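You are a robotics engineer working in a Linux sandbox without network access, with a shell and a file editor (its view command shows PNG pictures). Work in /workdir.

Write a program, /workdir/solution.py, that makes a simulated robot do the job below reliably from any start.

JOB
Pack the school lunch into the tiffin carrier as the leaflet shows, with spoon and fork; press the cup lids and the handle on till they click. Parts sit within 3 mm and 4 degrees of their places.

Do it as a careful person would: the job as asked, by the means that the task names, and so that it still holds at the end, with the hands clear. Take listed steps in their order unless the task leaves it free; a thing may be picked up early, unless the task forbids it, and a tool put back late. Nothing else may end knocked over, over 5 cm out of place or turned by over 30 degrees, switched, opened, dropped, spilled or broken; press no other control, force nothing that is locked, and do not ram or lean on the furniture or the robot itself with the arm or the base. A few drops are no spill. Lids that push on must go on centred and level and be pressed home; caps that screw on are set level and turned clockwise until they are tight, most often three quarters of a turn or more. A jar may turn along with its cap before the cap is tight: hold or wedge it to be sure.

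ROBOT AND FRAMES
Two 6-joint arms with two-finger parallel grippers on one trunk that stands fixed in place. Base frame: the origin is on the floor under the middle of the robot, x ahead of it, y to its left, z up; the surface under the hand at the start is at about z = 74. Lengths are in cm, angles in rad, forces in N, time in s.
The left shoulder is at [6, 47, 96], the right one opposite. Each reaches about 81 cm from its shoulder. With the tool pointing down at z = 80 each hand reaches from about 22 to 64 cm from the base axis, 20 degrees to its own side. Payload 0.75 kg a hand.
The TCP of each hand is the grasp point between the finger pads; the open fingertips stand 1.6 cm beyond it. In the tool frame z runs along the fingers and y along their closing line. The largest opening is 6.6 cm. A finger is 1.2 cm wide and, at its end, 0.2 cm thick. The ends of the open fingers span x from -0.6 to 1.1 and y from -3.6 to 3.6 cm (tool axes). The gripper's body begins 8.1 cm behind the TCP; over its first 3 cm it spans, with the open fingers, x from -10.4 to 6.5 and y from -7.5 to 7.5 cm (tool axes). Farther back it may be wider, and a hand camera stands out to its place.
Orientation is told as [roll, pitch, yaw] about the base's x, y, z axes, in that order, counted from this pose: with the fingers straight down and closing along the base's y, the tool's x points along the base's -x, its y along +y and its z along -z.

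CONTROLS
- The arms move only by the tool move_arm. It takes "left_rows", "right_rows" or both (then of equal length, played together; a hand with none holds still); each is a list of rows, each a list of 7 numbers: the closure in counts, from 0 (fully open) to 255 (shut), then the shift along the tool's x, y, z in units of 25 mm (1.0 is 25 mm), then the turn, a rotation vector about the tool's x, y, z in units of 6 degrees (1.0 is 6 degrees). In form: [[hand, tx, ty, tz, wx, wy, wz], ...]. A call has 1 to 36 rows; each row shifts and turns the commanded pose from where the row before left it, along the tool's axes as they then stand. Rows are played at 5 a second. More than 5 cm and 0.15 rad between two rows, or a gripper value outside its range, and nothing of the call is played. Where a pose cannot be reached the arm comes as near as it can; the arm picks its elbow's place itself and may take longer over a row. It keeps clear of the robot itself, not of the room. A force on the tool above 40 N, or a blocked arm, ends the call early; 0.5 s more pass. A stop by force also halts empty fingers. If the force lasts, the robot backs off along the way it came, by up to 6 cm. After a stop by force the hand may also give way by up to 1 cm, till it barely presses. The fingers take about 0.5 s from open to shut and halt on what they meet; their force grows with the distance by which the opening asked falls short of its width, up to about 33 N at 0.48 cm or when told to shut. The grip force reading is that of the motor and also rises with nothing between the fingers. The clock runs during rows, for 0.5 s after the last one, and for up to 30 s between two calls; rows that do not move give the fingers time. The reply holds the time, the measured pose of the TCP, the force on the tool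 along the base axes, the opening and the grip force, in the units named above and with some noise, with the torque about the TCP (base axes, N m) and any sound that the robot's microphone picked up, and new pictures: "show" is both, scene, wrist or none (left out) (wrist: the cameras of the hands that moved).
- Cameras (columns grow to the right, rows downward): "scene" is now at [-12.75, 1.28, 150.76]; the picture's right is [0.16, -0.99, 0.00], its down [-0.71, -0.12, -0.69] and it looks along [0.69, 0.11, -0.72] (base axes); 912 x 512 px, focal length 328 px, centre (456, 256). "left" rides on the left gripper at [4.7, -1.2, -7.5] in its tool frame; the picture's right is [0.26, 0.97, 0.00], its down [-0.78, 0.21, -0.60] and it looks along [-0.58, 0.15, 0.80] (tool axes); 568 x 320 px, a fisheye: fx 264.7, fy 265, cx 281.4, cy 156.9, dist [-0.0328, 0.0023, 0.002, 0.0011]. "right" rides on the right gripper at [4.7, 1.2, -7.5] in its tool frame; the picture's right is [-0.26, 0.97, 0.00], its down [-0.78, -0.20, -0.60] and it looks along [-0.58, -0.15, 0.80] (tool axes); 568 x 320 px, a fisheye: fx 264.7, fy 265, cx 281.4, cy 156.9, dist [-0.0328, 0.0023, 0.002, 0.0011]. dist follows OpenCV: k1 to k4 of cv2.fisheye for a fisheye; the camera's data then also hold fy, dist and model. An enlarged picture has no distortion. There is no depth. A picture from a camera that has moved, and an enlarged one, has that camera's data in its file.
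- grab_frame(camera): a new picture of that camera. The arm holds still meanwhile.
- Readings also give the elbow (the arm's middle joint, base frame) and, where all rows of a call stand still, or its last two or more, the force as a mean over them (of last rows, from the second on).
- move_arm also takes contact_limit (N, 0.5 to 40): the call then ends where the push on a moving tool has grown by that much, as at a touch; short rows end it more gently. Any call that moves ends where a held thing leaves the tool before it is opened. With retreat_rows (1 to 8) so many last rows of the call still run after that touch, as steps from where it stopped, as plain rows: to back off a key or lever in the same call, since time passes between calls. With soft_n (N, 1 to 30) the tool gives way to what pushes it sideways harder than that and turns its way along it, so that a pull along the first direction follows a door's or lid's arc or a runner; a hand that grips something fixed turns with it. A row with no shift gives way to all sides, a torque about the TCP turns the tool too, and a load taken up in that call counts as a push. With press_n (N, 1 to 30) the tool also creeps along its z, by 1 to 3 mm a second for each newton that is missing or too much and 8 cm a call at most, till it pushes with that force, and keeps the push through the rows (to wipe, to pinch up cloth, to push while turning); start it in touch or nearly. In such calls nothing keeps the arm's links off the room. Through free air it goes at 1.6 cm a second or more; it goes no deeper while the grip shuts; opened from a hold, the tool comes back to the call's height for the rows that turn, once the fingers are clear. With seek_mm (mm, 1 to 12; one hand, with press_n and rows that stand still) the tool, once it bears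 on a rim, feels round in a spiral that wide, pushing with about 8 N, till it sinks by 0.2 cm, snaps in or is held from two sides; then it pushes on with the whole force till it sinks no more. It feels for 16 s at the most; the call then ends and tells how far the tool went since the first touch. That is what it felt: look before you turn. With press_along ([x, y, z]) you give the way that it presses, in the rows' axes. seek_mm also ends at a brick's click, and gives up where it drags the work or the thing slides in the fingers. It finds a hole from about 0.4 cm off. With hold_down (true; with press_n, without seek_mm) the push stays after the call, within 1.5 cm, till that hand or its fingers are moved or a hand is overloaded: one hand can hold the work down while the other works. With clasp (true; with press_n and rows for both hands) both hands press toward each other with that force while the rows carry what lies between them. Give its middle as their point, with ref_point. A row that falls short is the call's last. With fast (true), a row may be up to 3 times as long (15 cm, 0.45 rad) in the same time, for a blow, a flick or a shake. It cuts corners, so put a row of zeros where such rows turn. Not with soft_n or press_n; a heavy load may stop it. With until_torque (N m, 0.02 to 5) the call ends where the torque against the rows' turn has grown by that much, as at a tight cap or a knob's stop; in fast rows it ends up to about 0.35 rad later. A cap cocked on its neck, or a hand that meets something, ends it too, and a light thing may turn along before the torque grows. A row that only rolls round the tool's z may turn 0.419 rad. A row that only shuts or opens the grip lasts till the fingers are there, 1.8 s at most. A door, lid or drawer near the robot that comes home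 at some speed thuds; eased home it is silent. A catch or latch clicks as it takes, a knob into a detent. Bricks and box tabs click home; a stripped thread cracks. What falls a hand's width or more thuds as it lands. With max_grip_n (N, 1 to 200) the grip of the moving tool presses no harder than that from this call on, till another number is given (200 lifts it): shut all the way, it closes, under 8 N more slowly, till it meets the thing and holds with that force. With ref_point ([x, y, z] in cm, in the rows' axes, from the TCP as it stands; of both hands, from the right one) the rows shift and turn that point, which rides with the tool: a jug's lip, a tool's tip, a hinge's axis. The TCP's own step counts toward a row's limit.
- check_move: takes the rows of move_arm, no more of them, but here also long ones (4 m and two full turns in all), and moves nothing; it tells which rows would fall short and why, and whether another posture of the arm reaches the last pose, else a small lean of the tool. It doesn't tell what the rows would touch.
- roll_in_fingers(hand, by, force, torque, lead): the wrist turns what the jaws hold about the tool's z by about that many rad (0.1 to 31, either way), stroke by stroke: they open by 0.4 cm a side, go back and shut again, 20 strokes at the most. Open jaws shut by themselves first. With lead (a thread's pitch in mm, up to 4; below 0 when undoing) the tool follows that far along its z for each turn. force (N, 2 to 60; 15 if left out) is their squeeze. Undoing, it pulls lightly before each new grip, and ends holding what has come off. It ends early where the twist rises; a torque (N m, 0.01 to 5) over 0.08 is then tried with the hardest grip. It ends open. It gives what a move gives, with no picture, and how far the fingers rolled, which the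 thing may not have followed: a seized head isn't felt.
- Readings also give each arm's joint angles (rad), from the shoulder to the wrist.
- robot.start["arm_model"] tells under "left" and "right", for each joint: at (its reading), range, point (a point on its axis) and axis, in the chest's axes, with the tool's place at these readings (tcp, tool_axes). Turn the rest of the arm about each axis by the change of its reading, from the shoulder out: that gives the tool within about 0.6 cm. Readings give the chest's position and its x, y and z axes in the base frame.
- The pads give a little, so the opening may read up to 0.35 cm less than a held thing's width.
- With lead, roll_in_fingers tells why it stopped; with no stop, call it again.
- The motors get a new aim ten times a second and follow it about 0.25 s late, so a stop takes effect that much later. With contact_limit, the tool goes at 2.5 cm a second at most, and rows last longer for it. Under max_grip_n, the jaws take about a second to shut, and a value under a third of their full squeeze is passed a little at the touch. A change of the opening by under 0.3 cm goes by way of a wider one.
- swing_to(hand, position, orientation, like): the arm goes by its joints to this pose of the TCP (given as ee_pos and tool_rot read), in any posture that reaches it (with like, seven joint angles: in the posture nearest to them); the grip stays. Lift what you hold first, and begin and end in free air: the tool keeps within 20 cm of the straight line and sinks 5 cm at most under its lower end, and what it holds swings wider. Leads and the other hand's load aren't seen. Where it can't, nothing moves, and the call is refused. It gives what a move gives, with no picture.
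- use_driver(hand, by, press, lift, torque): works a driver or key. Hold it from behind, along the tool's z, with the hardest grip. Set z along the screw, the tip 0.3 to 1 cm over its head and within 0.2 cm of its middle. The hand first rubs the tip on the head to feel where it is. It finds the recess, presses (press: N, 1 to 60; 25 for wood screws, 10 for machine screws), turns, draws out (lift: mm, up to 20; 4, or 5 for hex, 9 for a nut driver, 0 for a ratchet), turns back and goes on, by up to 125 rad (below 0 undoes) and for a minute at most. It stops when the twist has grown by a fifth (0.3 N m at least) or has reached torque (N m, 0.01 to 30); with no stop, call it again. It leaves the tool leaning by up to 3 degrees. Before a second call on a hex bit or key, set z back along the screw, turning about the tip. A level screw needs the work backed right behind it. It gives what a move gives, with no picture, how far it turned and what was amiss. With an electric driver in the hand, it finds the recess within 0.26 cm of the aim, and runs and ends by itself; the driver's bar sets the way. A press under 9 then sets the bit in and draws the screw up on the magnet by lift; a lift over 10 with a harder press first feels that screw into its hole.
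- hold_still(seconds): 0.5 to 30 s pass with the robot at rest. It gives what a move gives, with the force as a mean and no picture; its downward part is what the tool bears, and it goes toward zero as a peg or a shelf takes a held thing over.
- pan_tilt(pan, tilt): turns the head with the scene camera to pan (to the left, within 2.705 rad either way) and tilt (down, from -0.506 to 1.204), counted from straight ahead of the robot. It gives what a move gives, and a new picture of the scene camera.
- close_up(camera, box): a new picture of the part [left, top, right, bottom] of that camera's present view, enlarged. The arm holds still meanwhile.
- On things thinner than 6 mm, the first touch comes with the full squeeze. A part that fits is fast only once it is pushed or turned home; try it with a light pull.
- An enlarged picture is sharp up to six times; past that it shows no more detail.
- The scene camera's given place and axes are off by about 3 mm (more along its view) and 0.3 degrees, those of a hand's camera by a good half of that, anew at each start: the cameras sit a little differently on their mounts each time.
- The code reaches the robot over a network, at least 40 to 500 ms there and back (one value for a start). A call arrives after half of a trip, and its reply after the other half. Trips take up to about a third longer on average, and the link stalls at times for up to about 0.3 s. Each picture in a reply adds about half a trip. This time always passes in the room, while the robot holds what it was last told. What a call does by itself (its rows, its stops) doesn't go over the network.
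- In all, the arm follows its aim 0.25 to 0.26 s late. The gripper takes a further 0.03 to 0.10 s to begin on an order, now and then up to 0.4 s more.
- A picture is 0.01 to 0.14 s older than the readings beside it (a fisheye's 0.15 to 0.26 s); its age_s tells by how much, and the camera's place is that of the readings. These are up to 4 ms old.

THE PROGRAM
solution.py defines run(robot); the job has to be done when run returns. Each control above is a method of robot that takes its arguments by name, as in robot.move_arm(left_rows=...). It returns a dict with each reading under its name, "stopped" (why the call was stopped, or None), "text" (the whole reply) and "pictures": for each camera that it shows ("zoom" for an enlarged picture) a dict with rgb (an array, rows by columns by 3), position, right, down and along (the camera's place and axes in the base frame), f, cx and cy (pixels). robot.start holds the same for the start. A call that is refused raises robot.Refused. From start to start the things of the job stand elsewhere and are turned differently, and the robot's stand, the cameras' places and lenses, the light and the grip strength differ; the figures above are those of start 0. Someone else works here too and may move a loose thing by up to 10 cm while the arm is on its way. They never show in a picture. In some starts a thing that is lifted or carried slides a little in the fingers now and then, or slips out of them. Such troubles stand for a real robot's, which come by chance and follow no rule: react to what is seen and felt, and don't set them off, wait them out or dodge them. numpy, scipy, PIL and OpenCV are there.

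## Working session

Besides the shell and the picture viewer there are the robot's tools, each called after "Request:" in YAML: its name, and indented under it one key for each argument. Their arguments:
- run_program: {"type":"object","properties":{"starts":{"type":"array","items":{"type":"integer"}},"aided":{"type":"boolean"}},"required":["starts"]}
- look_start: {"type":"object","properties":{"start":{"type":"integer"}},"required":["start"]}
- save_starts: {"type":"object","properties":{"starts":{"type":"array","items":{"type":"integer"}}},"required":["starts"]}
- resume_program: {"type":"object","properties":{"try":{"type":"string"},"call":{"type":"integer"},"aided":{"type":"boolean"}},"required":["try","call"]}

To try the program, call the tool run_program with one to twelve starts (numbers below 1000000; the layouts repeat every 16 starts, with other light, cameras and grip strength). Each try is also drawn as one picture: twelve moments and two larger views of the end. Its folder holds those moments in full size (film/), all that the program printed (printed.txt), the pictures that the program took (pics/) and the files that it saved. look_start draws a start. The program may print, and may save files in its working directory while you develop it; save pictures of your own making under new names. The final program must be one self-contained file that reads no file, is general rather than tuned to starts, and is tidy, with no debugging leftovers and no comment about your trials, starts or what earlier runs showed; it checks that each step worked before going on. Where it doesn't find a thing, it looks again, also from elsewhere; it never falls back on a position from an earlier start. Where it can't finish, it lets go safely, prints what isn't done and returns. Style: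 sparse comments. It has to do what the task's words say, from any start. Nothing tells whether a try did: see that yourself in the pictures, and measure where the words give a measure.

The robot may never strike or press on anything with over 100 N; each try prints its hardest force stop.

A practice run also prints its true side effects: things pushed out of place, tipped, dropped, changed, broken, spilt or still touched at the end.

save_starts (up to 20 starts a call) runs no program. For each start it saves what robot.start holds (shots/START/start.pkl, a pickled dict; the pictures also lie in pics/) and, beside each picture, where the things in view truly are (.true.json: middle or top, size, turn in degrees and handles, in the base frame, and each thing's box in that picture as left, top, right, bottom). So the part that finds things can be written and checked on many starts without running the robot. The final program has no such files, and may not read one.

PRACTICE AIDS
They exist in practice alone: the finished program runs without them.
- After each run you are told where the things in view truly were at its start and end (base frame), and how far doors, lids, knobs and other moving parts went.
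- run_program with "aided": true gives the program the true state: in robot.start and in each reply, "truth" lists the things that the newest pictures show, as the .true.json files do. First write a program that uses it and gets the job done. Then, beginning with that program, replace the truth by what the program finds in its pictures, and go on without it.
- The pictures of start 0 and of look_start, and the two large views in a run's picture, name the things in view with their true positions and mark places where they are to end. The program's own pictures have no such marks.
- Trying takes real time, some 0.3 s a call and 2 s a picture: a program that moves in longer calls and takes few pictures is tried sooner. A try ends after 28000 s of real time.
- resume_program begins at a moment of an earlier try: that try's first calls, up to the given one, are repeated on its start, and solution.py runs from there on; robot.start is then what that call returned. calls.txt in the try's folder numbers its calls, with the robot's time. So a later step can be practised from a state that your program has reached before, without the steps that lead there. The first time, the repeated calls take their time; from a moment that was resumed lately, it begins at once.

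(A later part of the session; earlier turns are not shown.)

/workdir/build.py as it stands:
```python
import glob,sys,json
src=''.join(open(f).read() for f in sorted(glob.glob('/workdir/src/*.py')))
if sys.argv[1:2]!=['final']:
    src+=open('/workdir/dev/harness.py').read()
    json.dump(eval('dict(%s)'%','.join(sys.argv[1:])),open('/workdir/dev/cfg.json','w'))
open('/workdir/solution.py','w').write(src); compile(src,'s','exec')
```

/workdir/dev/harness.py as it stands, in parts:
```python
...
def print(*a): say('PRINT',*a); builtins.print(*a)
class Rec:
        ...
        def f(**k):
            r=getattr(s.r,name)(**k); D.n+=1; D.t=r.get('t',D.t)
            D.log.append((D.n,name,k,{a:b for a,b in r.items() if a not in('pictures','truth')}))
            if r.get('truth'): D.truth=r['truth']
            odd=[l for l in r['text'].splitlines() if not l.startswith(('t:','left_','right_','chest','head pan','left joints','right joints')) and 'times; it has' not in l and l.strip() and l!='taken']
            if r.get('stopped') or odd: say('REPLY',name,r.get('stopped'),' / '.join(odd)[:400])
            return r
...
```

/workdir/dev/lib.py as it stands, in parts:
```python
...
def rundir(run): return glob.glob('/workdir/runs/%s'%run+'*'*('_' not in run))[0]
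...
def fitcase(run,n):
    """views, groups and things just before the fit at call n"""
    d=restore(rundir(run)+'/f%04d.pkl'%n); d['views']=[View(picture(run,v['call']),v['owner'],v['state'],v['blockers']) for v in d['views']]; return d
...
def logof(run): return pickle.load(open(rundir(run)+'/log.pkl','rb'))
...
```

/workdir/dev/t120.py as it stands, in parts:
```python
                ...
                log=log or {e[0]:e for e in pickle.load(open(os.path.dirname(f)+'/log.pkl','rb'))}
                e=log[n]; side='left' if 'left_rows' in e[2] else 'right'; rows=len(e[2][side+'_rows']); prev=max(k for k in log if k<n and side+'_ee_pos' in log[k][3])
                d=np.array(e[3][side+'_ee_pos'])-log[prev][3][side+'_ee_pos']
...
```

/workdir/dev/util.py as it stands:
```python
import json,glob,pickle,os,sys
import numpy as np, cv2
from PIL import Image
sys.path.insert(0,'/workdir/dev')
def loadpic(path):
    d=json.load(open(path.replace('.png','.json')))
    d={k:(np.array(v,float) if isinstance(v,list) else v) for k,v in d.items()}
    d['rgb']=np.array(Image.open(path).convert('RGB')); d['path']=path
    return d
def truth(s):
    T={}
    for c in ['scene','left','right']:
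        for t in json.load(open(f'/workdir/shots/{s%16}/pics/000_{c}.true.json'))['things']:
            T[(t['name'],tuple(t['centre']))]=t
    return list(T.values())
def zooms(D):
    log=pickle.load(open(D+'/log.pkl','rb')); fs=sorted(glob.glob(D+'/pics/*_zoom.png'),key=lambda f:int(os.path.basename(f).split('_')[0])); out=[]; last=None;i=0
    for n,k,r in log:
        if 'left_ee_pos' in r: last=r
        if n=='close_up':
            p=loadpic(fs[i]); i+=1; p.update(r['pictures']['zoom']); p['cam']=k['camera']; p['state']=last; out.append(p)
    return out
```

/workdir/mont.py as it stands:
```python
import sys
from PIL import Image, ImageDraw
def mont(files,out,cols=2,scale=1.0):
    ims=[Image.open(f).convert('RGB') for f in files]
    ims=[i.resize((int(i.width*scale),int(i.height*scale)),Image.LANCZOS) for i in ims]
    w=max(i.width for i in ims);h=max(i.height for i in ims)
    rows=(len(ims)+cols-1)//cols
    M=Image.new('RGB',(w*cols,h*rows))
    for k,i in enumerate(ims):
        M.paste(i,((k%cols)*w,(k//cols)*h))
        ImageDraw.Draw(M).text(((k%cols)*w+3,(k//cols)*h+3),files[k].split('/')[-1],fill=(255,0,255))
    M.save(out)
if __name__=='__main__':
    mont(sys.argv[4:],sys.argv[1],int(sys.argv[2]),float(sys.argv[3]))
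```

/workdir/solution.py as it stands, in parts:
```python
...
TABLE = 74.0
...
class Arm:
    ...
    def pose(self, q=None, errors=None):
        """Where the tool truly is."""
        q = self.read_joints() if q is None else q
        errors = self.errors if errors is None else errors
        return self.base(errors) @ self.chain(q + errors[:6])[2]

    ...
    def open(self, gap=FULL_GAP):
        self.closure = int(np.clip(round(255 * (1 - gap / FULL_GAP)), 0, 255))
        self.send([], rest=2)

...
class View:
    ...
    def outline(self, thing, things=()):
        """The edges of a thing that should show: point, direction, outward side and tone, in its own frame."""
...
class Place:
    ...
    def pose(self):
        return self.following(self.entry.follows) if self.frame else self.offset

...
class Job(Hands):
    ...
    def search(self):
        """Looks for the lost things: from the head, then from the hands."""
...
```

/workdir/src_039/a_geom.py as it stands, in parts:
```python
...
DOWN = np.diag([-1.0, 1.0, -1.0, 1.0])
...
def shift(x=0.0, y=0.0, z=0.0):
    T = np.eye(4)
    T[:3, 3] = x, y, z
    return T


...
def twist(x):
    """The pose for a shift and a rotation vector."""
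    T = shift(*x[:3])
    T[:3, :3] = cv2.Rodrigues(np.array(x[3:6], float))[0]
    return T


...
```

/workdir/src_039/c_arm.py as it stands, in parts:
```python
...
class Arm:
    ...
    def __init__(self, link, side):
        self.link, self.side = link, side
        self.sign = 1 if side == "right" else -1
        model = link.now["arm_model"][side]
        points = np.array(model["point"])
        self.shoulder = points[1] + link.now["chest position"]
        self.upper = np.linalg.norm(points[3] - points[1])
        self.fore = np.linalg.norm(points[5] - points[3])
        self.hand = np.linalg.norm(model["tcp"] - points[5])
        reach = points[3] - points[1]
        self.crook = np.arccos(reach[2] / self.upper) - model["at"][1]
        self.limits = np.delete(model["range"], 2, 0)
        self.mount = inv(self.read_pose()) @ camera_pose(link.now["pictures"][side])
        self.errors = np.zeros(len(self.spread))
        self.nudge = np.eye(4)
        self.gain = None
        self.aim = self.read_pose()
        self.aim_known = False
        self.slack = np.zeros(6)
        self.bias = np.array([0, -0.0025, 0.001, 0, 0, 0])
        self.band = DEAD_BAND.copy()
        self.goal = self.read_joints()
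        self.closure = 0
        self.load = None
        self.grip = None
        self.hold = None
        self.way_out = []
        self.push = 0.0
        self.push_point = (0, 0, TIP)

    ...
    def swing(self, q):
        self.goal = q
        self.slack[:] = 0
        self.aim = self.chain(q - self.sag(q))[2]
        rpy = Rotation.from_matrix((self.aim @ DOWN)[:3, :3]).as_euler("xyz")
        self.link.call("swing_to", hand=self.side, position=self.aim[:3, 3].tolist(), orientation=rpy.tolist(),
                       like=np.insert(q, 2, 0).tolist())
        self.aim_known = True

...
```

```bash
cd /workdir; cp src_039/f_world.py src/f_world.py; diff -r src src_039; cp solution.py final_039.py; python3 build.py final; cp -r src src_040; python3 -c "import solution"; awk 'length>140' solution.py | wc -l
cd dev; cat > t138.py <<'E'
from lib import *
import re
for run in ('036_start121','036_start117','036_start119'):
    L=open(rundir(run)+'/log.txt').read().splitlines()
    for l in L:
        m=re.search(r'fit f(\d+) cam \[.*?\] (spoon|fork) (\S+)',l)
        if m:
            c=fitcase(run,int(m.group(1))); t=c['groups'][0].things[0]
            print(m.group(2),m.group(3),'z%.0f'%(t.pose[2,3]-TABLE),[len(v.outline(t,c['things'])) for v in c['views']],end='; ')
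    print()
E
python3 t138.py; cd ..
```

```text
diff -r src/g_plan.py src_039/g_plan.py
54,57c54
<                        for high in (0.1, 0.2, 0.3, 0.45)),
<                      # Close beside the carrier, the hand has to lean away from it.
<                      *(Grip(1.55, 0.25, (3.35, 3.35), both(0, 20, 35, 45, 52), 7, 0.25, roll=roll, cost=2.5 + abs(roll))
<                        for roll in both(0.25, 0.4, 0.55))],
---
>                        for high in (0.1, 0.2, 0.3, 0.45))],
351c348
<                for grip in GRIPS[thing.kind] for lean in grip.leans for play in plays if play > 0.5 or not grip.roll]
---
>                for grip in GRIPS[thing.kind] for lean in grip.leans for play in plays]
diff -r src/h_job.py src_039/h_job.py
121c121
<         world, load, grip = self.world, arm.load, arm.grip
---
>         world, load = self.world, arm.load
141,145c141
<             arm.grip = grip
<             world.loads()
<             hidden = load.kind in CUTLERY and len(views[1].outline(load, world.things)) < 45
<             if not hidden:
<                 raise Slipped(f"the {load.kind} is not in the fingers")
---
>             raise Slipped(f"the {load.kind} is not in the fingers")
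0
spoon 0.71/21 z0 [160, 354]; spoon 0.77/104 z0 [34, 18]; spoon 0.68/146 z0 [51, 241]; spoon 0.68/123 z1 [70, 50]; spoon 0.49/144 z8 [60, 90]; spoon 0.60/143 z8 [60, 90]; spoon 0.78/174 z16 [76, 101]; spoon 0.78/169 z14 [69, 106]; spoon 0.75/161 z13 [67, 94]; spoon 0.65/123 z0 [92, 289]; fork 0.87/52 z0 [120, 275]; fork 0.87/54 z1 [52, 0]; fork 0.88/66 z7 [38, 27]; fork 0.80/91 z16 [40, 51]; fork 0.84/89 z14 [40, 48]; fork 0.79/80 z13 [40, 39]; fork 0.85/55 z0 [65, 184]; 
spoon 0.73/90 z0 [6, 142]; spoon 0.66/137 z0 [155, 24]; spoon 0.78/139 z1 [93, 43]; spoon 0.66/178 z7 [107, 76]; spoon 0.58/198 z16 [104, 97]; spoon 0.64/199 z14 [106, 93]; spoon 0.62/180 z13 [98, 83]; spoon 0.52/113 z0 [132, 157]; fork 0.64/182 z0 [0, 77]; fork 0.63/182 z1 [89, 92]; fork 0.79/135 z7 [80, 96]; fork 0.78/131 z16 [80, 94]; fork 0.58/111 z14 [56, 71]; fork 0.52/94 z13 [46, 45]; fork 0.30/69 z0 [31, 100]; fork 0.43/87 z0 [57, 100]; 
spoon 0.75/77 z-0 [21, 307]; spoon 0.77/94 z-0 [76, 157]; spoon 0.58/140 z-0 [0, 48]; spoon 0.61/142 z1 [67, 72]; spoon 0.76/144 z7 [63, 79]; spoon 0.71/172 z16 [67, 108]; spoon 0.70/168 z14 [65, 103]; spoon 0.69/156 z13 [65, 95]; spoon 0.59/150 z-0 [59, 289]; fork 0.53/175 z-0 [0, 27]; fork 0.64/170 z1 [90, 82]; fork 0.82/135 z7 [52, 96]; fork 0.85/134 z16 [51, 95]; fork 0.80/130 z14 [49, 96]; fork 0.81/120 z13 [45, 87]; fork 0.65/137 z-0 [43, 309]; 
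```

Request:
run_program:
  starts: [142,143,144,145,146,147,148]

```text
start 142: the program ran to its end; ended at 1131 s after 685 calls; force stops 0; side effects: none; picture: runs/040_start142/film.png
truly, at the start (base frame, cm): tiffin carrier frame middle [52.9, 22.5, 83.8], turned -90.0 degrees; noodle tin middle [57.5, 39.4, 76.8], turned 92.0 degrees; plain tin middle [58.8, 54.9, 76.8], turned -64.0 degrees; divided tin middle [51.0, 6.7, 76.8], turned 92.0 degrees; tiffin carrier lid middle [52.3, -7.9, 75.4], turned 81.0 degrees; boiled egg half middle [35.8, 59.7, 75.0], turned -9.0 degrees; boiled egg half middle [34.1, 45.0, 75.3], turned -73.0 degrees; sweet rice fritter middle [41.4, 53.4, 75.8], turned 37.0 degrees; sweet rice fritter middle [28.7, 38.5, 75.4], turned -94.0 degrees; sweet rice fritter middle [39.0, 28.8, 75.4], turned 31.0 degrees; sweet rice fritter middle [45.4, 60.2, 75.4], turned -146.0 degrees; stew cup middle [39.2, 19.9, 75.5], turned 3.0 degrees; sauce cup middle [39.3, 8.9, 75.5], turned 35.0 degrees; tiffin spoon middle [33.2, -6.9, 81.1], turned -94.0 degrees; tiffin fork middle [39.6, -7.3, 81.1], turned -94.0 degrees; carrier handle middle [32.0, 25.1, 76.4], turned 78.0 degrees
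truly, at the end (base frame, cm): tiffin carrier frame middle [52.9, 22.5, 83.8], turned -90.0 degrees; noodle tin middle [52.9, 22.4, 77.2], turned -17.0 degrees; plain tin middle [52.9, 22.5, 82.2], turned -140.0 degrees; divided tin middle [53.0, 22.5, 87.2], turned 90.0 degrees; tiffin carrier lid middle [53.0, 22.6, 90.8], turned 134.0 degrees; boiled egg half middle [50.4, 22.5, 78.1], turned -90.0 degrees; stew cup middle [52.9, 25.3, 81.7], turned 94.0 degrees; tiffin spoon middle [53.0, 29.9, 89.0], turned 90.0 degrees; tiffin fork middle [52.9, 14.9, 89.0], turned -90.0 degrees; carrier handle middle [52.9, 22.5, 94.7], turned -90.0 degrees; teal cup lid middle [53.0, 19.9, 83.0], turned -113.0 degrees; fine-holed die middle [34.4, -33.9, 76.3], turned 90.0 degrees; threaded spindle middle [34.4, -50.0, 79.6], turned 90.0 degrees; wide-holed die middle [34.4, -42.1, 76.3], turned 90.0 degrees; star die middle [34.4, -25.7, 76.3], turned 90.0 degrees; wooden die board middle [34.4, -37.5, 75.8], turned -90.0 degrees
Trying again: the left arm was stopped: stopped in row 7 (left hand): the held thing left the tool; the commanded pose is now the measured one.
The lunch is packed.

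start 143: the program ran to its end; ended at 912 s after 618 calls; force stops 0; side effects: none; picture: runs/040_start143/film.png
truly, at the start (base frame, cm): tiffin carrier frame middle [52.9, 22.5, 83.8], turned -90.0 degrees; noodle tin middle [56.3, 40.4, 76.8], turned 88.0 degrees; plain tin middle [56.1, 55.7, 76.8], turned 98.0 degrees; divided tin middle [57.9, 5.5, 76.8], turned 110.0 degrees; tiffin carrier lid middle [55.8, -9.5, 75.4], turned 94.0 degrees; boiled egg half middle [31.2, 25.0, 75.0], turned 145.0 degrees; boiled egg half middle [41.1, 39.8, 75.3], turned -87.0 degrees; sweet rice fritter middle [29.2, 42.7, 75.6], turned -39.0 degrees; sweet rice fritter middle [39.4, 52.8, 75.8], turned 100.0 degrees; sweet rice fritter middle [34.4, 61.8, 75.4], turned -10.0 degrees; sweet rice fritter middle [35.7, 44.8, 75.8], turned -87.0 degrees; stew cup middle [45.2, 10.0, 75.5], turned 69.0 degrees; sauce cup middle [31.0, -17.7, 75.5], turned -171.0 degrees; tiffin spoon middle [35.4, -6.9, 81.1], turned -68.0 degrees; tiffin fork middle [41.3, -4.5, 81.1], turned -68.0 degrees; carrier handle middle [40.2, 25.0, 76.4], turned -73.0 degrees
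truly, at the end (base frame, cm): tiffin carrier frame middle [52.9, 22.5, 83.8], turned -90.0 degrees; noodle tin middle [53.0, 22.5, 77.2], turned -34.0 degrees; plain tin middle [52.9, 22.5, 82.2], turned 7.0 degrees; divided tin middle [52.9, 22.5, 87.2], turned 91.0 degrees; tiffin carrier lid middle [53.0, 22.4, 90.8], turned 144.0 degrees; sweet rice fritter middle [50.7, 24.6, 86.6], turned -19.0 degrees; stew cup middle [52.9, 25.3, 81.7], turned -170.0 degrees; tiffin spoon middle [52.8, 30.0, 89.0], turned -90.0 degrees; tiffin fork middle [52.8, 15.1, 89.0], turned -90.0 degrees; carrier handle middle [52.9, 22.5, 94.7], turned -90.0 degrees; threaded spindle middle [34.4, -50.0, 79.6], turned 90.0 degrees; fine-holed die middle [34.4, -33.9, 76.3], turned 90.0 degrees; wide-holed die middle [34.4, -42.1, 76.3], turned 90.0 degrees; wooden die board middle [34.4, -37.5, 75.8], turned -90.0 degrees; star die middle [34.4, -25.7, 76.3], turned 90.0 degrees; brass thumb nut middle [42.4, -31.5, 74.7], turned 90.0 degrees
The lunch is packed.

start 144: the program ran to its end; ended at 873 s after 642 calls; force stops 0; side effects: none; picture: runs/040_start144/film.png
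truly, at the start (base frame, cm): tiffin carrier frame middle [52.9, 22.5, 83.8], turned -90.0 degrees; noodle tin middle [58.3, 38.6, 76.8], turned 89.0 degrees; plain tin middle [59.6, 55.2, 76.8], turned 147.0 degrees; divided tin middle [57.4, 5.4, 76.8], turned 107.0 degrees; tiffin carrier lid middle [52.3, -9.4, 75.4], turned 86.0 degrees; boiled egg half middle [42.3, 47.1, 75.3], turned -154.0 degrees; boiled egg half middle [42.4, 39.2, 75.3], turned 56.0 degrees; sweet rice fritter middle [40.1, 62.6, 75.4], turned 105.0 degrees; sweet rice fritter middle [41.2, 20.4, 75.4], turned 0.0 degrees; sweet rice fritter middle [46.5, 58.2, 75.4], turned -89.0 degrees; sweet rice fritter middle [30.4, 59.7, 75.4], turned -15.0 degrees; stew cup middle [42.8, 11.3, 75.5], turned 167.0 degrees; sauce cup middle [45.2, 4.6, 75.5], turned 92.0 degrees; tiffin spoon middle [31.1, -9.3, 81.1], turned -105.0 degrees; tiffin fork middle [37.3, -11.0, 81.1], turned -105.0 degrees; carrier handle middle [33.8, 23.4, 76.4], turned -90.0 degrees
truly, at the end (base frame, cm): tiffin carrier frame middle [54.4, 22.2, 83.8], turned -98.0 degrees; noodle tin middle [54.5, 22.2, 77.2], turned -177.0 degrees; plain tin middle [54.5, 22.2, 82.2], turned 61.0 degrees; divided tin middle [54.5, 22.2, 87.2], turned 83.0 degrees; tiffin carrier lid middle [54.5, 22.2, 90.8], turned 141.0 degrees; boiled egg half middle [52.0, 22.6, 78.1], turned -99.0 degrees; tiffin spoon middle [55.4, 29.8, 89.0], turned -99.0 degrees; tiffin fork middle [53.4, 14.7, 89.0], turned -98.0 degrees; carrier handle middle [54.4, 22.2, 94.7], turned 82.0 degrees; fine-holed die middle [34.4, -33.9, 76.3], turned 90.0 degrees; threaded spindle middle [34.4, -50.0, 79.6], turned 90.0 degrees; wide-holed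 die middle [34.4, -42.1, 76.3], turned 90.0 degrees; star die middle [34.4, -25.7, 76.3], turned 90.0 degrees; wooden die board middle [34.4, -37.5, 75.8], turned -90.0 degrees; brass thumb nut middle [42.4, -31.5, 74.7], turned 90.0 degrees; rice dough roll middle [45.9, -22.0, 77.1], turned 90.0 degrees
Trying again: something has been moved.
The fritter may be a little off its place, and I can't put that right.
The lunch is packed.

start 145: the program ran to its end; ended at 37 s after 15 calls; force stops 0; side effects: none; picture: runs/040_start145/film.png
truly, at the start (base frame, cm): tiffin carrier frame middle [52.9, 22.5, 83.8], turned -90.0 degrees; noodle tin middle [57.8, 38.8, 76.8], turned 85.0 degrees; plain tin middle [58.9, 55.3, 76.8], turned 63.0 degrees; divided tin middle [57.9, 5.5, 76.8], turned 110.0 degrees; tiffin carrier lid middle [58.0, -11.4, 75.4], turned 94.0 degrees; boiled egg half middle [32.4, 29.3, 75.0], turned -40.0 degrees; boiled egg half middle [41.7, 30.6, 75.0], turned 130.0 degrees; sweet rice fritter middle [35.6, 60.1, 75.4], turned -78.0 degrees; sweet rice fritter middle [29.1, 46.6, 75.4], turned 128.0 degrees; sweet rice fritter middle [45.5, 59.2, 75.4], turned -29.0 degrees; sweet rice fritter middle [42.7, 23.8, 75.4], turned -112.0 degrees; stew cup middle [37.7, 4.9, 75.5], turned 55.0 degrees; sauce cup middle [40.6, 16.8, 75.5], turned 106.0 degrees; tiffin spoon middle [31.7, -7.3, 81.1], turned -99.0 degrees; tiffin fork middle [38.0, -8.4, 81.1], turned -99.0 degrees; carrier handle middle [62.5, 22.2, 76.4], turned 81.0 degrees
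truly, at the end (base frame, cm): tiffin carrier frame middle [52.9, 22.5, 83.8], turned -90.0 degrees; noodle tin middle [57.8, 38.8, 76.8], turned 85.0 degrees; plain tin middle [58.9, 55.3, 76.8], turned 63.0 degrees; divided tin middle [57.9, 5.5, 76.8], turned 110.0 degrees; tiffin carrier lid middle [58.0, -11.4, 75.4], turned 94.0 degrees; boiled egg half middle [32.4, 29.3, 75.0], turned -40.0 degrees; boiled egg half middle [41.7, 30.6, 75.0], turned 130.0 degrees; sweet rice fritter middle [35.6, 60.1, 75.4], turned -78.0 degrees; sweet rice fritter middle [29.1, 46.6, 75.4], turned 128.0 degrees; sweet rice fritter middle [45.5, 59.2, 75.4], turned -29.0 degrees; sweet rice fritter middle [42.7, 23.8, 75.4], turned -112.0 degrees; stew cup middle [37.7, 4.9, 75.5], turned 55.0 degrees; sauce cup middle [40.6, 16.8, 75.5], turned 106.0 degrees; tiffin spoon middle [31.7, -7.3, 81.1], turned -99.0 degrees; tiffin fork middle [38.0, -8.4, 81.1], turned -99.0 degrees; carrier handle middle [62.5, 22.2, 76.4], turned 81.0 degrees
Stopping: the left arm is held up by something.
The left hand is not clear: the left arm is held up by something.
Not packed: noodle tin, egg, egg, plain tin, sauce cup, stew cup, cup lid, cup lid, divided tin, fritter, fritter, fritter, fritter, lid, handle, spoon, fork.

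start 146: the program ran to its end; ended at 805 s after 469 calls; force stops 0; side effects: none; picture: runs/040_start146/film.png
truly, at the start (base frame, cm): tiffin carrier frame middle [52.9, 22.5, 83.8], turned -90.0 degrees; noodle tin middle [55.1, 38.8, 76.8], turned 94.0 degrees; plain tin middle [57.8, 54.4, 76.8], turned 83.0 degrees; divided tin middle [56.4, 5.9, 76.8], turned 104.0 degrees; tiffin carrier lid middle [59.3, -10.5, 75.4], turned 102.0 degrees; boiled egg half middle [34.5, 38.4, 75.3], turned -90.0 degrees; boiled egg half middle [35.9, 48.8, 75.3], turned -148.0 degrees; sweet rice fritter middle [31.1, 25.8, 75.4], turned -62.0 degrees; sweet rice fritter middle [29.2, 42.3, 75.6], turned 97.0 degrees; sweet rice fritter middle [32.7, 60.1, 75.4], turned -64.0 degrees; sweet rice fritter middle [63.2, 20.8, 75.4], turned -119.0 degrees; stew cup middle [42.6, 10.3, 75.5], turned 68.0 degrees; sauce cup middle [43.8, -0.3, 75.5], turned 78.0 degrees; tiffin spoon middle [35.0, -11.8, 81.1], turned -88.0 degrees; tiffin fork middle [41.4, -11.6, 81.1], turned -88.0 degrees; carrier handle middle [41.7, 22.0, 76.4], turned -100.0 degrees
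truly, at the end (base frame, cm): tiffin carrier frame middle [53.0, 22.5, 83.8], turned -90.0 degrees; noodle tin middle [53.0, 22.4, 77.2], turned 174.0 degrees; plain tin middle [53.1, 22.4, 82.2], turned -6.0 degrees; divided tin middle [53.1, 22.3, 87.2], turned 90.0 degrees; tiffin carrier lid middle [59.3, -10.5, 75.4], turned 102.0 degrees; boiled egg half middle [50.5, 22.4, 78.1], turned 90.0 degrees; sweet rice fritter middle [17.3, 11.1, 6.1], turned -146.0 degrees; sweet rice fritter middle [55.2, 20.2, 86.6], turned -132.0 degrees; sweet rice fritter middle [32.7, 60.1, 75.4], turned -64.0 degrees; sweet rice fritter middle [55.4, 24.6, 86.6], turned -33.0 degrees; stew cup middle [53.1, 25.1, 81.7], turned -161.0 degrees; tiffin spoon middle [35.0, -11.8, 81.1], turned -88.0 degrees; tiffin fork middle [41.4, -11.6, 81.1], turned -88.0 degrees; carrier handle middle [41.7, 22.0, 76.4], turned -100.0 degrees; fine-holed die middle [34.4, -33.9, 76.3], turned 90.0 degrees; threaded spindle middle [34.4, -50.0, 79.6], turned 90.0 degrees
Trying again: the fritter is not in the fingers.
Stopping: I can't find: fritter.
Not packed: fritter, fritter, lid, handle, spoon, fork.

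start 147: the program ran to its end; ended at 1052 s after 664 calls; force stops 0; side effects: none; picture: runs/040_start147/film.png
truly, at the start (base frame, cm): tiffin carrier frame middle [52.9, 22.5, 83.8], turned -90.0 degrees; noodle tin middle [59.5, 38.7, 76.8], turned 89.0 degrees; plain tin middle [56.0, 53.4, 76.8], turned 98.0 degrees; divided tin middle [59.1, 5.7, 76.8], turned 106.0 degrees; tiffin carrier lid middle [59.4, -11.0, 75.4], turned 88.0 degrees; boiled egg half middle [30.5, 30.1, 75.0], turned -145.0 degrees; boiled egg half middle [47.3, 34.8, 75.0], turned -93.0 degrees; sweet rice fritter middle [28.8, 44.6, 75.4], turned 18.0 degrees; sweet rice fritter middle [32.6, 38.1, 75.9], turned 105.0 degrees; sweet rice fritter middle [37.8, 48.5, 75.8], turned -54.0 degrees; sweet rice fritter middle [32.5, 60.0, 75.4], turned -30.0 degrees; stew cup middle [32.7, 2.2, 75.5], turned -165.0 degrees; sauce cup middle [44.4, 5.8, 75.5], turned 37.0 degrees; tiffin spoon middle [34.7, -8.1, 81.1], turned -89.0 degrees; tiffin fork middle [41.1, -8.0, 81.1], turned -89.0 degrees; carrier handle middle [40.6, 23.1, 76.4], turned 85.0 degrees
truly, at the end (base frame, cm): tiffin carrier frame middle [52.9, 22.5, 83.8], turned -89.0 degrees; noodle tin middle [52.8, 22.5, 77.2], turned 20.0 degrees; plain tin middle [52.9, 22.5, 82.2], turned 6.0 degrees; divided tin middle [53.0, 22.5, 87.2], turned 89.0 degrees; tiffin carrier lid middle [52.9, 22.5, 90.8], turned 149.0 degrees; boiled egg half middle [50.5, 22.4, 78.1], turned -89.0 degrees; stew cup middle [52.9, 25.3, 81.7], turned -34.0 degrees; tiffin spoon middle [52.8, 30.4, 89.0], turned -89.0 degrees; tiffin fork middle [52.9, 14.8, 89.0], turned -89.0 degrees; carrier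 handle middle [52.9, 22.5, 94.7], turned 91.0 degrees; teal cup lid middle [53.1, 19.8, 83.0], turned 111.0 degrees; fine-holed die middle [34.4, -33.9, 76.3], turned 90.0 degrees; threaded spindle middle [34.4, -50.0, 79.6], turned 90.0 degrees; wide-holed die middle [34.4, -42.1, 76.3], turned 90.0 degrees; star die middle [34.4, -25.7, 76.3], turned 90.0 degrees; wooden die board middle [34.4, -37.5, 75.8], turned -90.0 degrees
The lunch is packed.

start 148: the program ran to its end; ended at 972 s after 702 calls; force stops 0; side effects: none; picture: runs/040_start148/film.png
truly, at the start (base frame, cm): tiffin carrier frame middle [52.9, 22.5, 83.8], turned -90.0 degrees; noodle tin middle [59.8, 40.2, 76.8], turned 87.0 degrees; plain tin middle [53.7, 55.7, 76.8], turned 93.0 degrees; divided tin middle [61.1, 5.1, 76.8], turned 102.0 degrees; tiffin carrier lid middle [50.0, -10.0, 75.4], turned 91.0 degrees; boiled egg half middle [48.9, 38.9, 75.0], turned 88.0 degrees; boiled egg half middle [29.5, 26.8, 75.0], turned -84.0 degrees; sweet rice fritter middle [34.5, 53.3, 75.8], turned -73.0 degrees; sweet rice fritter middle [43.7, 28.9, 75.4], turned -165.0 degrees; sweet rice fritter middle [40.6, 57.3, 75.6], turned -60.0 degrees; sweet rice fritter middle [29.1, 35.5, 75.4], turned -84.0 degrees; stew cup middle [39.2, 12.3, 75.5], turned -173.0 degrees; sauce cup middle [32.7, 3.8, 75.5], turned -47.0 degrees; tiffin spoon middle [33.5, -7.8, 81.1], turned -72.0 degrees; tiffin fork middle [39.6, -5.8, 81.1], turned -72.0 degrees; carrier handle middle [36.6, 25.3, 76.4], turned 73.0 degrees
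truly, at the end (base frame, cm): tiffin carrier frame middle [52.9, 22.5, 83.8], turned -90.0 degrees; noodle tin middle [52.9, 22.5, 77.2], turned 19.0 degrees; plain tin middle [52.8, 22.5, 82.2], turned 4.0 degrees; divided tin middle [52.8, 22.6, 87.2], turned 91.0 degrees; tiffin carrier lid middle [52.8, 22.5, 90.8], turned 131.0 degrees; sweet rice fritter middle [50.6, 24.7, 86.6], turned 36.0 degrees; tiffin spoon middle [52.7, 30.3, 89.0], turned -90.0 degrees; tiffin fork middle [53.0, 14.8, 89.0], turned -90.0 degrees; carrier handle middle [52.9, 22.5, 94.7], turned 90.0 degrees; threaded spindle middle [34.4, -50.0, 79.6], turned 90.0 degrees; fine-holed die middle [34.4, -33.9, 76.3], turned 90.0 degrees; wide-holed die middle [34.4, -42.1, 76.3], turned 90.0 degrees; star die middle [34.4, -25.7, 76.3], turned 90.0 degrees; wooden die board middle [34.4, -37.5, 75.8], turned -90.0 degrees; brass thumb nut middle [42.4, -31.5, 74.7], turned 90.0 degrees; rice dough roll middle [45.9, -22.0, 77.1], turned 90.0 degrees
Trying again: something has been moved.
The lunch is packed.
```

```bash
cd /workdir; cat runs/040_start145/calls.txt | tr '\n' ';'; ls runs/040_start145/pics runs/040_start145/film | grep -v json | tr '\n' ' '; echo; ls runs/040_start146/pics | grep png | sort -n | tail -30 | tr '\n' ' '; tail -52 runs/040_start146/calls.txt | head -30 | tr '\n' ';'
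```

```text
1 2.1 s swing_to;2 3.3 s swing_to;3 4.5 s pan_tilt;4 4.7 s close_up;5 12.6 s move_arm;6 12.7 s grab_frame;7 17.1 s move_arm;8 17.2 s grab_frame;9 20.4 s move_arm;10 20.5 s grab_frame;11 23.6 s move_arm;12 23.6 s grab_frame;13 30.8 s move_arm;14 33.9 s move_arm;15 37.0 s move_arm;runs/040_start145/film: 00_0s.png 01_4s.png 02_4s.png 03_13s.png 04_13s.png 05_20s.png 06_20s.png 07_31s.png 08_31s.png 09_37s.png 10_37s.png 11_37s.png  runs/040_start145/pics: 000_left.png 000_right.png 000_scene.png 003_scene.png 004_zoom.png 007_right.png 009_right.png 012_right.png 014_right.png 
448_left.png 449_zoom.png 452_zoom.png 455_left.png 456_zoom.png 458_left.png 459_zoom.png 463_left.png 464_zoom.png 467_left.png 468_zoom.png 471_left.png 472_zoom.png 482_left.png 483_zoom.png 484_zoom.png 486_zoom.png 487_zoom.png 491_left.png 493_left.png 495_left.png 497_left.png 499_left.png 501_left.png 503_left.png 505_left.png 509_right.png 511_right.png 513_right.png 515_right.png 418 700.6 s move_arm;419 700.9 s grab_frame;420 701.3 s close_up;421 706.4 s move_arm;422 706.7 s grab_frame;423 707.1 s close_up;424 709.7 s move_arm;425 710.9 s move_arm;426 711.2 s grab_frame;427 711.6 s close_up;428 713.2 s move_arm;429 714.5 s move_arm;430 715.7 s move_arm;431 716.9 s move_arm;432 718.1 s move_arm;433 719.3 s move_arm;434 720.5 s move_arm;435 721.9 s move_arm;436 724.1 s move_arm;437 724.4 s grab_frame;438 724.9 s close_up;439 725.4 s close_up;440 731.8 s move_arm;441 732.1 s close_up;442 733.0 s close_up;443 737.3 s move_arm;444 738.6 s move_arm;445 738.9 s grab_frame;446 743.2 s move_arm;447 743.5 s grab_frame;
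```

View /workdir/runs/040_start145/film.png

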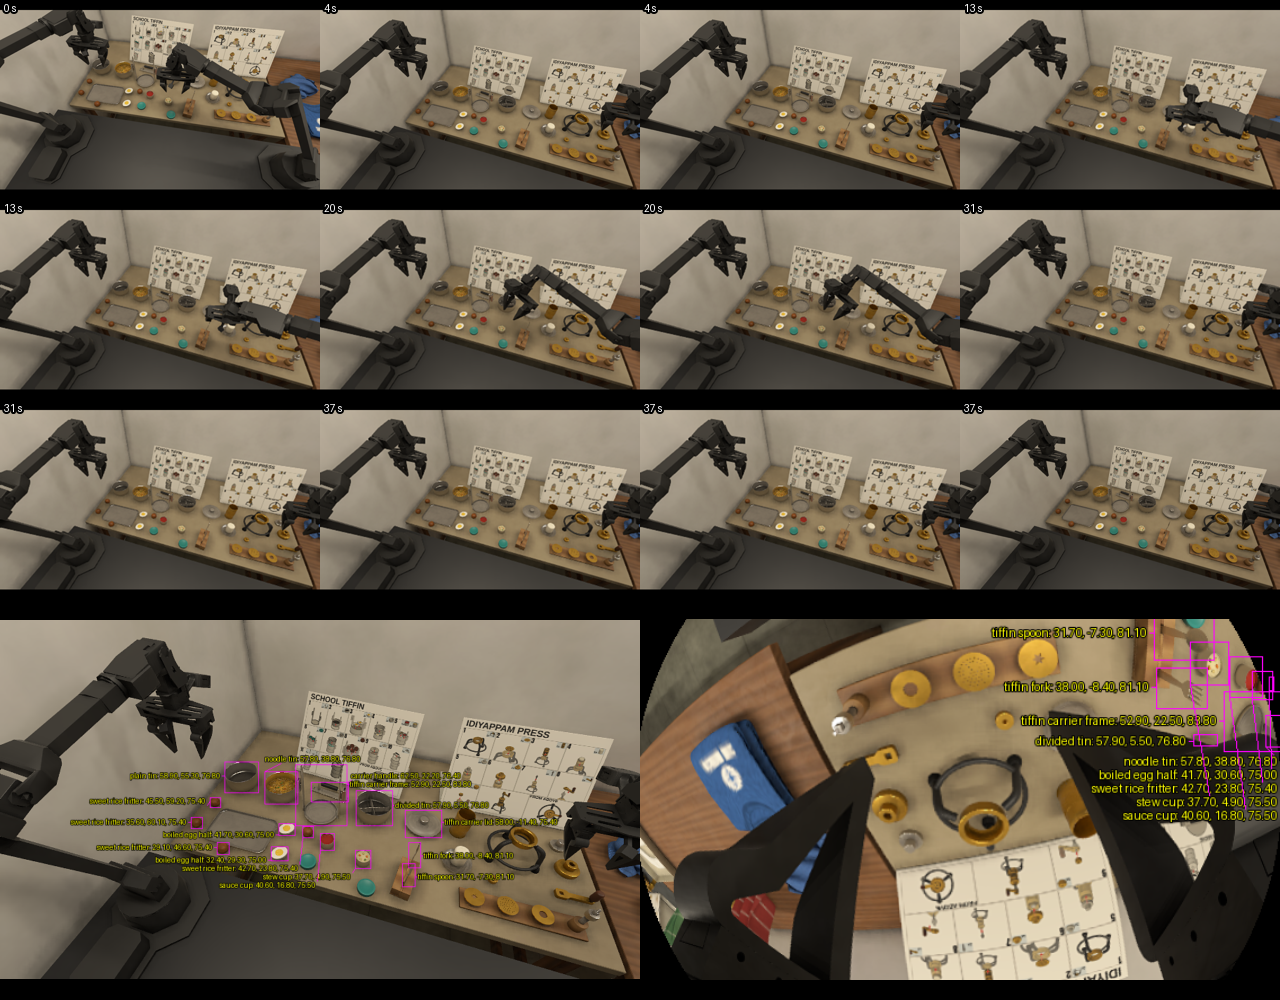

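```bash
cd /workdir; cp solution.py final_040.py; python3 build.py stop=0 cpu=4000; P=runs/040_start146/pics; python3 mont.py /tmp/m1.png 3 0.7 $P/468_zoom.png $P/472_zoom.png $P/483_zoom.png $P/467_left.png $P/471_left.png $P/482_left.png
```

```text
(no output)
```

Request:
run_program:
  starts: [145]
  aided: true

```text
start 145: the program ran to its end; ended at 34 s after 15 calls; force stops 0; side effects: none; picture: runs/041_start145/film.png
truly, at the start (base frame, cm): tiffin carrier frame middle [52.9, 22.5, 83.8], turned -90.0 degrees; noodle tin middle [57.8, 38.8, 76.8], turned 85.0 degrees; plain tin middle [58.9, 55.3, 76.8], turned 63.0 degrees; divided tin middle [57.9, 5.5, 76.8], turned 110.0 degrees; tiffin carrier lid middle [58.0, -11.4, 75.4], turned 94.0 degrees; boiled egg half middle [32.4, 29.3, 75.0], turned -40.0 degrees; boiled egg half middle [41.7, 30.6, 75.0], turned 130.0 degrees; sweet rice fritter middle [35.6, 60.1, 75.4], turned -78.0 degrees; sweet rice fritter middle [29.1, 46.6, 75.4], turned 128.0 degrees; sweet rice fritter middle [45.5, 59.2, 75.4], turned -29.0 degrees; sweet rice fritter middle [42.7, 23.8, 75.4], turned -112.0 degrees; stew cup middle [37.7, 4.9, 75.5], turned 55.0 degrees; sauce cup middle [40.6, 16.8, 75.5], turned 106.0 degrees; tiffin spoon middle [31.7, -7.3, 81.1], turned -99.0 degrees; tiffin fork middle [38.0, -8.4, 81.1], turned -99.0 degrees; carrier handle middle [62.5, 22.2, 76.4], turned 81.0 degrees
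truly, at the end (base frame, cm): tiffin carrier frame middle [52.9, 22.5, 83.8], turned -90.0 degrees; noodle tin middle [57.8, 38.8, 76.8], turned 85.0 degrees; plain tin middle [58.9, 55.3, 76.8], turned 63.0 degrees; divided tin middle [57.9, 5.5, 76.8], turned 110.0 degrees; tiffin carrier lid middle [58.0, -11.4, 75.4], turned 94.0 degrees; boiled egg half middle [32.4, 29.3, 75.0], turned -40.0 degrees; boiled egg half middle [41.7, 30.6, 75.0], turned 130.0 degrees; sweet rice fritter middle [35.6, 60.1, 75.4], turned -78.0 degrees; sweet rice fritter middle [29.1, 46.6, 75.4], turned 128.0 degrees; sweet rice fritter middle [45.5, 59.2, 75.4], turned -29.0 degrees; sweet rice fritter middle [42.7, 23.8, 75.4], turned -112.0 degrees; stew cup middle [37.7, 4.9, 75.5], turned 55.0 degrees; sauce cup middle [40.6, 16.8, 75.5], turned 106.0 degrees; tiffin spoon middle [31.7, -7.3, 81.1], turned -99.0 degrees; tiffin fork middle [38.0, -8.4, 81.1], turned -99.0 degrees; carrier handle middle [62.5, 22.2, 76.4], turned 81.0 degrees
Stopping: the left arm is held up by something
left: ['noodle tin', 'egg', 'egg', 'plain tin', 'sauce cup', 'stew cup', 'cup lid', 'cup lid', 'divided tin', 'fritter', 'fritter', 'fritter', 'fritter', 'lid', 'handle', 'spoon', 'fork']
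```

View /tmp/m1.png

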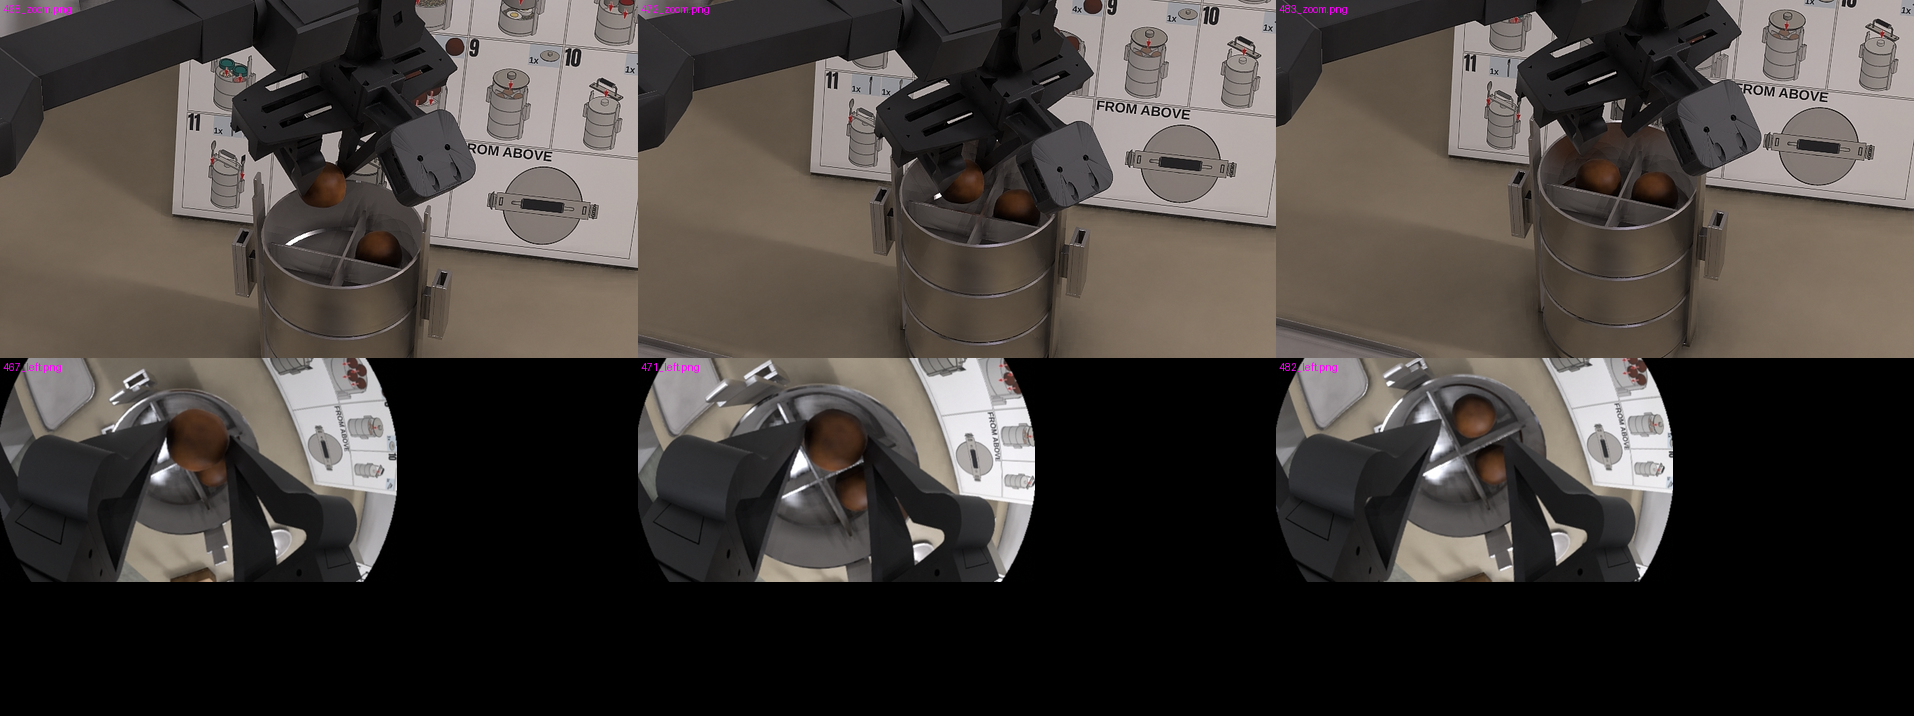

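```bash
cd /workdir; python3 build.py final; cat runs/041_start145/log.txt | cut -c1-300; cd dev; cat > t139.py <<'E'
from lib import *
for run in ('041_start145','036_start121'):
  aim={}
  print(run)
  for n,name,k,r in logof(run)[:32]:
    if name=='swing_to':
        T=shift(*k['position']); T[:3,:3]=Rotation.from_euler('xyz',k['orientation']).as_matrix(); aim[k['hand']]=T@DOWN; s=k['hand']
    elif name=='move_arm':
        s='left' if 'left_rows' in k else 'right'
        for row in k[s+'_rows']: aim[s]=aim[s]@twist(np.array(row[1:])*np.repeat([2.5,np.radians(6)],3))
    else: continue
    print(n,name,s,*['%s %s %s'%(x[0],np.array(r[x+'_ee_pos']),np.array(r[x+'_ee_pos'])-aim[x][:3,3]) for x in aim],r[s+'_force'])
E
python3 t139.py
```

```text
   0    0.0 lay 57.8
   4    4.5 survey lacking [] cpu 5 fram 0.84 nood 0.79 divi 0.78 plai 0.83 lid 0.90 stan 0.99 spoo 1.00 fork 1.00 hand 0.93 egg 1.00 egg 1.00 frit 0.93 frit 0.89 frit 0.84 frit 0.84 sauc 0.64 stew 0.92 cup  0.92 cup  0.88 tray 0.98
  14   33.4 PRINT Stopping: the left arm is held up by something
  14   33.4 PRINT left: ['noodle tin', 'egg', 'egg', 'plain tin', 'sauce cup', 'stew cup', 'cup lid', 'cup lid', 'divided tin', 'fritter', 'fritter', 'fritter', 'fritter', 'lid', 'handle', 'spoon', 'fork']
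  15   33.4 TRUTH frame [52.9, 22.5, 83.8] yaw -90.0 tilt 0.0 mine [52.37 22.4 ] 89.9
041_start145
1 swing_to right r [ 30.14 -34.78 105.01] [-0.    0.16 -0.5 ] [4.9, 2.8, 3.1]
2 swing_to left r [ 30.12 -34.79 104.99] [-0.02  0.15 -0.52] l [ 30.05  45.8  111.57] [ 0.   -0.2  -0.88] [-0.7, -1.8, -4.4]
5 move_arm right r [32.03 -8.96 98.86] [-0.08 -0.49 -0.96] l [ 30.08  45.85 111.75] [ 0.03 -0.15 -0.7 ] [-2.6, -5.7, -0.6]
7 move_arm right r [ 35.96 -14.03 100.  ] [-0.23 -0.07 -0.85] l [ 30.09  45.87 111.8 ] [ 0.04 -0.13 -0.65] [-10.1, -5.1, -2.5]
9 move_arm right r [ 29.86   2.16 102.13] [ 0.07 -0.15 -1.04] l [ 30.09  45.88 111.82] [ 0.04 -0.12 -0.63] [0.3, 1.9, 1.3]
11 move_arm right r [ 27.88 -19.91 100.18] [-0.19  0.16 -0.76] l [ 30.09  45.88 111.84] [ 0.04 -0.12 -0.61] [5.0, 3.8, 1.2]
13 move_arm right r [ 30.21 -35.03 104.94] [-0.19  0.04 -0.88] l [ 30.07  45.9  111.89] [ 0.02 -0.1  -0.56] [0.3, -0.7, -3.8]
14 move_arm left r [ 30.23 -35.05 105.03] [-0.17  0.02 -0.79] l [ 27.08  44.93 100.23] [-0.03 -0.1  -0.27] [3.9, -0.5, 2.3]
036_start121
1 swing_to right r [ 30.18 -34.75 105.05] [ 0.04  0.19 -0.46] [4.5, 4.3, 3.6]
2 swing_to left r [ 30.13 -34.78 105.  ] [-0.01  0.16 -0.51] l [ 30.27  45.95 112.13] [ 0.22 -0.05 -0.32] [5.0, -1.2, 3.8]
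5 move_arm right r [31.97 -9.08 98.76] [-0.14 -0.61 -1.06] l [ 30.17  45.97 112.07] [ 0.12 -0.03 -0.38] [-1.7, -7.4, -0.7]
7 move_arm right r [ 36.01 -14.05  99.99] [-0.24 -0.14 -0.87] l [ 30.14  45.98 112.04] [ 0.09 -0.02 -0.41] [-9.7, -7.1, -3.6]
9 move_arm right r [ 30.06   2.09 102.07] [ 0.24 -0.23 -1.15] l [ 30.13  45.98 112.03] [ 0.08 -0.02 -0.42] [-10.1, -12.8, -4.6]
11 move_arm right r [ 27.95 -20.   100.26] [-0.11  0.05 -0.73] l [ 30.12  45.99 112.03] [ 0.07 -0.01 -0.42] [5.5, 4.9, 1.4]
13 move_arm right r [ 29.87 -34.99 105.06] [-0.3  -0.09 -0.9 ] l [ 30.09  45.98 112.03] [ 0.04 -0.02 -0.42] [0.2, 0.4, -2.7]
14 move_arm left r [ 29.92 -34.99 105.12] [-0.25 -0.09 -0.84] l [ 27.    44.94 100.3 ] [-0.11 -0.09 -0.2 ] [3.3, -1.0, 2.6]
16 move_arm left r [ 29.98 -35.   105.21] [-0.19 -0.1  -0.75] l [53.94 32.01 98.7 ] [-0.46  0.27 -1.08] [-6.9, 2.0, -1.0]
18 move_arm left r [ 30.   -35.   105.26] [-0.17 -0.1  -0.7 ] l [ 53.94  29.08 101.99] [-0.15  0.26 -1.  ] [-10.4, 7.7, -2.8]
20 move_arm left r [ 30.01 -34.98 105.3 ] [-0.16 -0.08 -0.66] l [47.02 19.07 99.98] [-0.24 -0.04 -0.94] [-12.4, 4.5, -2.9]
22 move_arm left r [ 30.02 -34.98 105.35] [-0.15 -0.08 -0.61] l [43.92 26.   98.85] [-0.1  -0.18 -1.39] [10.9, -3.4, -0.1]
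24 move_arm left r [ 30.03 -35.   105.4 ] [-0.14 -0.1  -0.56] l [44.97 43.05 99.97] [ 0.13  0.09 -1.23] [8.9, -3.0, 0.0]
26 move_arm left r [ 30.03 -35.01 105.42] [-0.14 -0.11 -0.54] l [43.93 15.11 99.86] [ 0.03  0.22 -1.74] [4.8, -6.7, 0.6]
28 move_arm left r [ 30.04 -34.98 105.46] [-0.13 -0.08 -0.5 ] l [57.78 45.3  82.23] [-0.76 -0.16 -1.02] [-11.1, -0.1, 1.8]
29 move_arm left r [ 30.04 -34.98 105.46] [-0.13 -0.08 -0.5 ] l [57.8  45.31 82.24] [-0.74 -0.15 -1.01] [-9.4, 1.4, 1.3]
```

Request:
save_starts:
  starts: [145]

```text
shots/145: start.pkl, pics/000_scene.true.json, pics/000_right.true.json, pics/000_left.true.json
```

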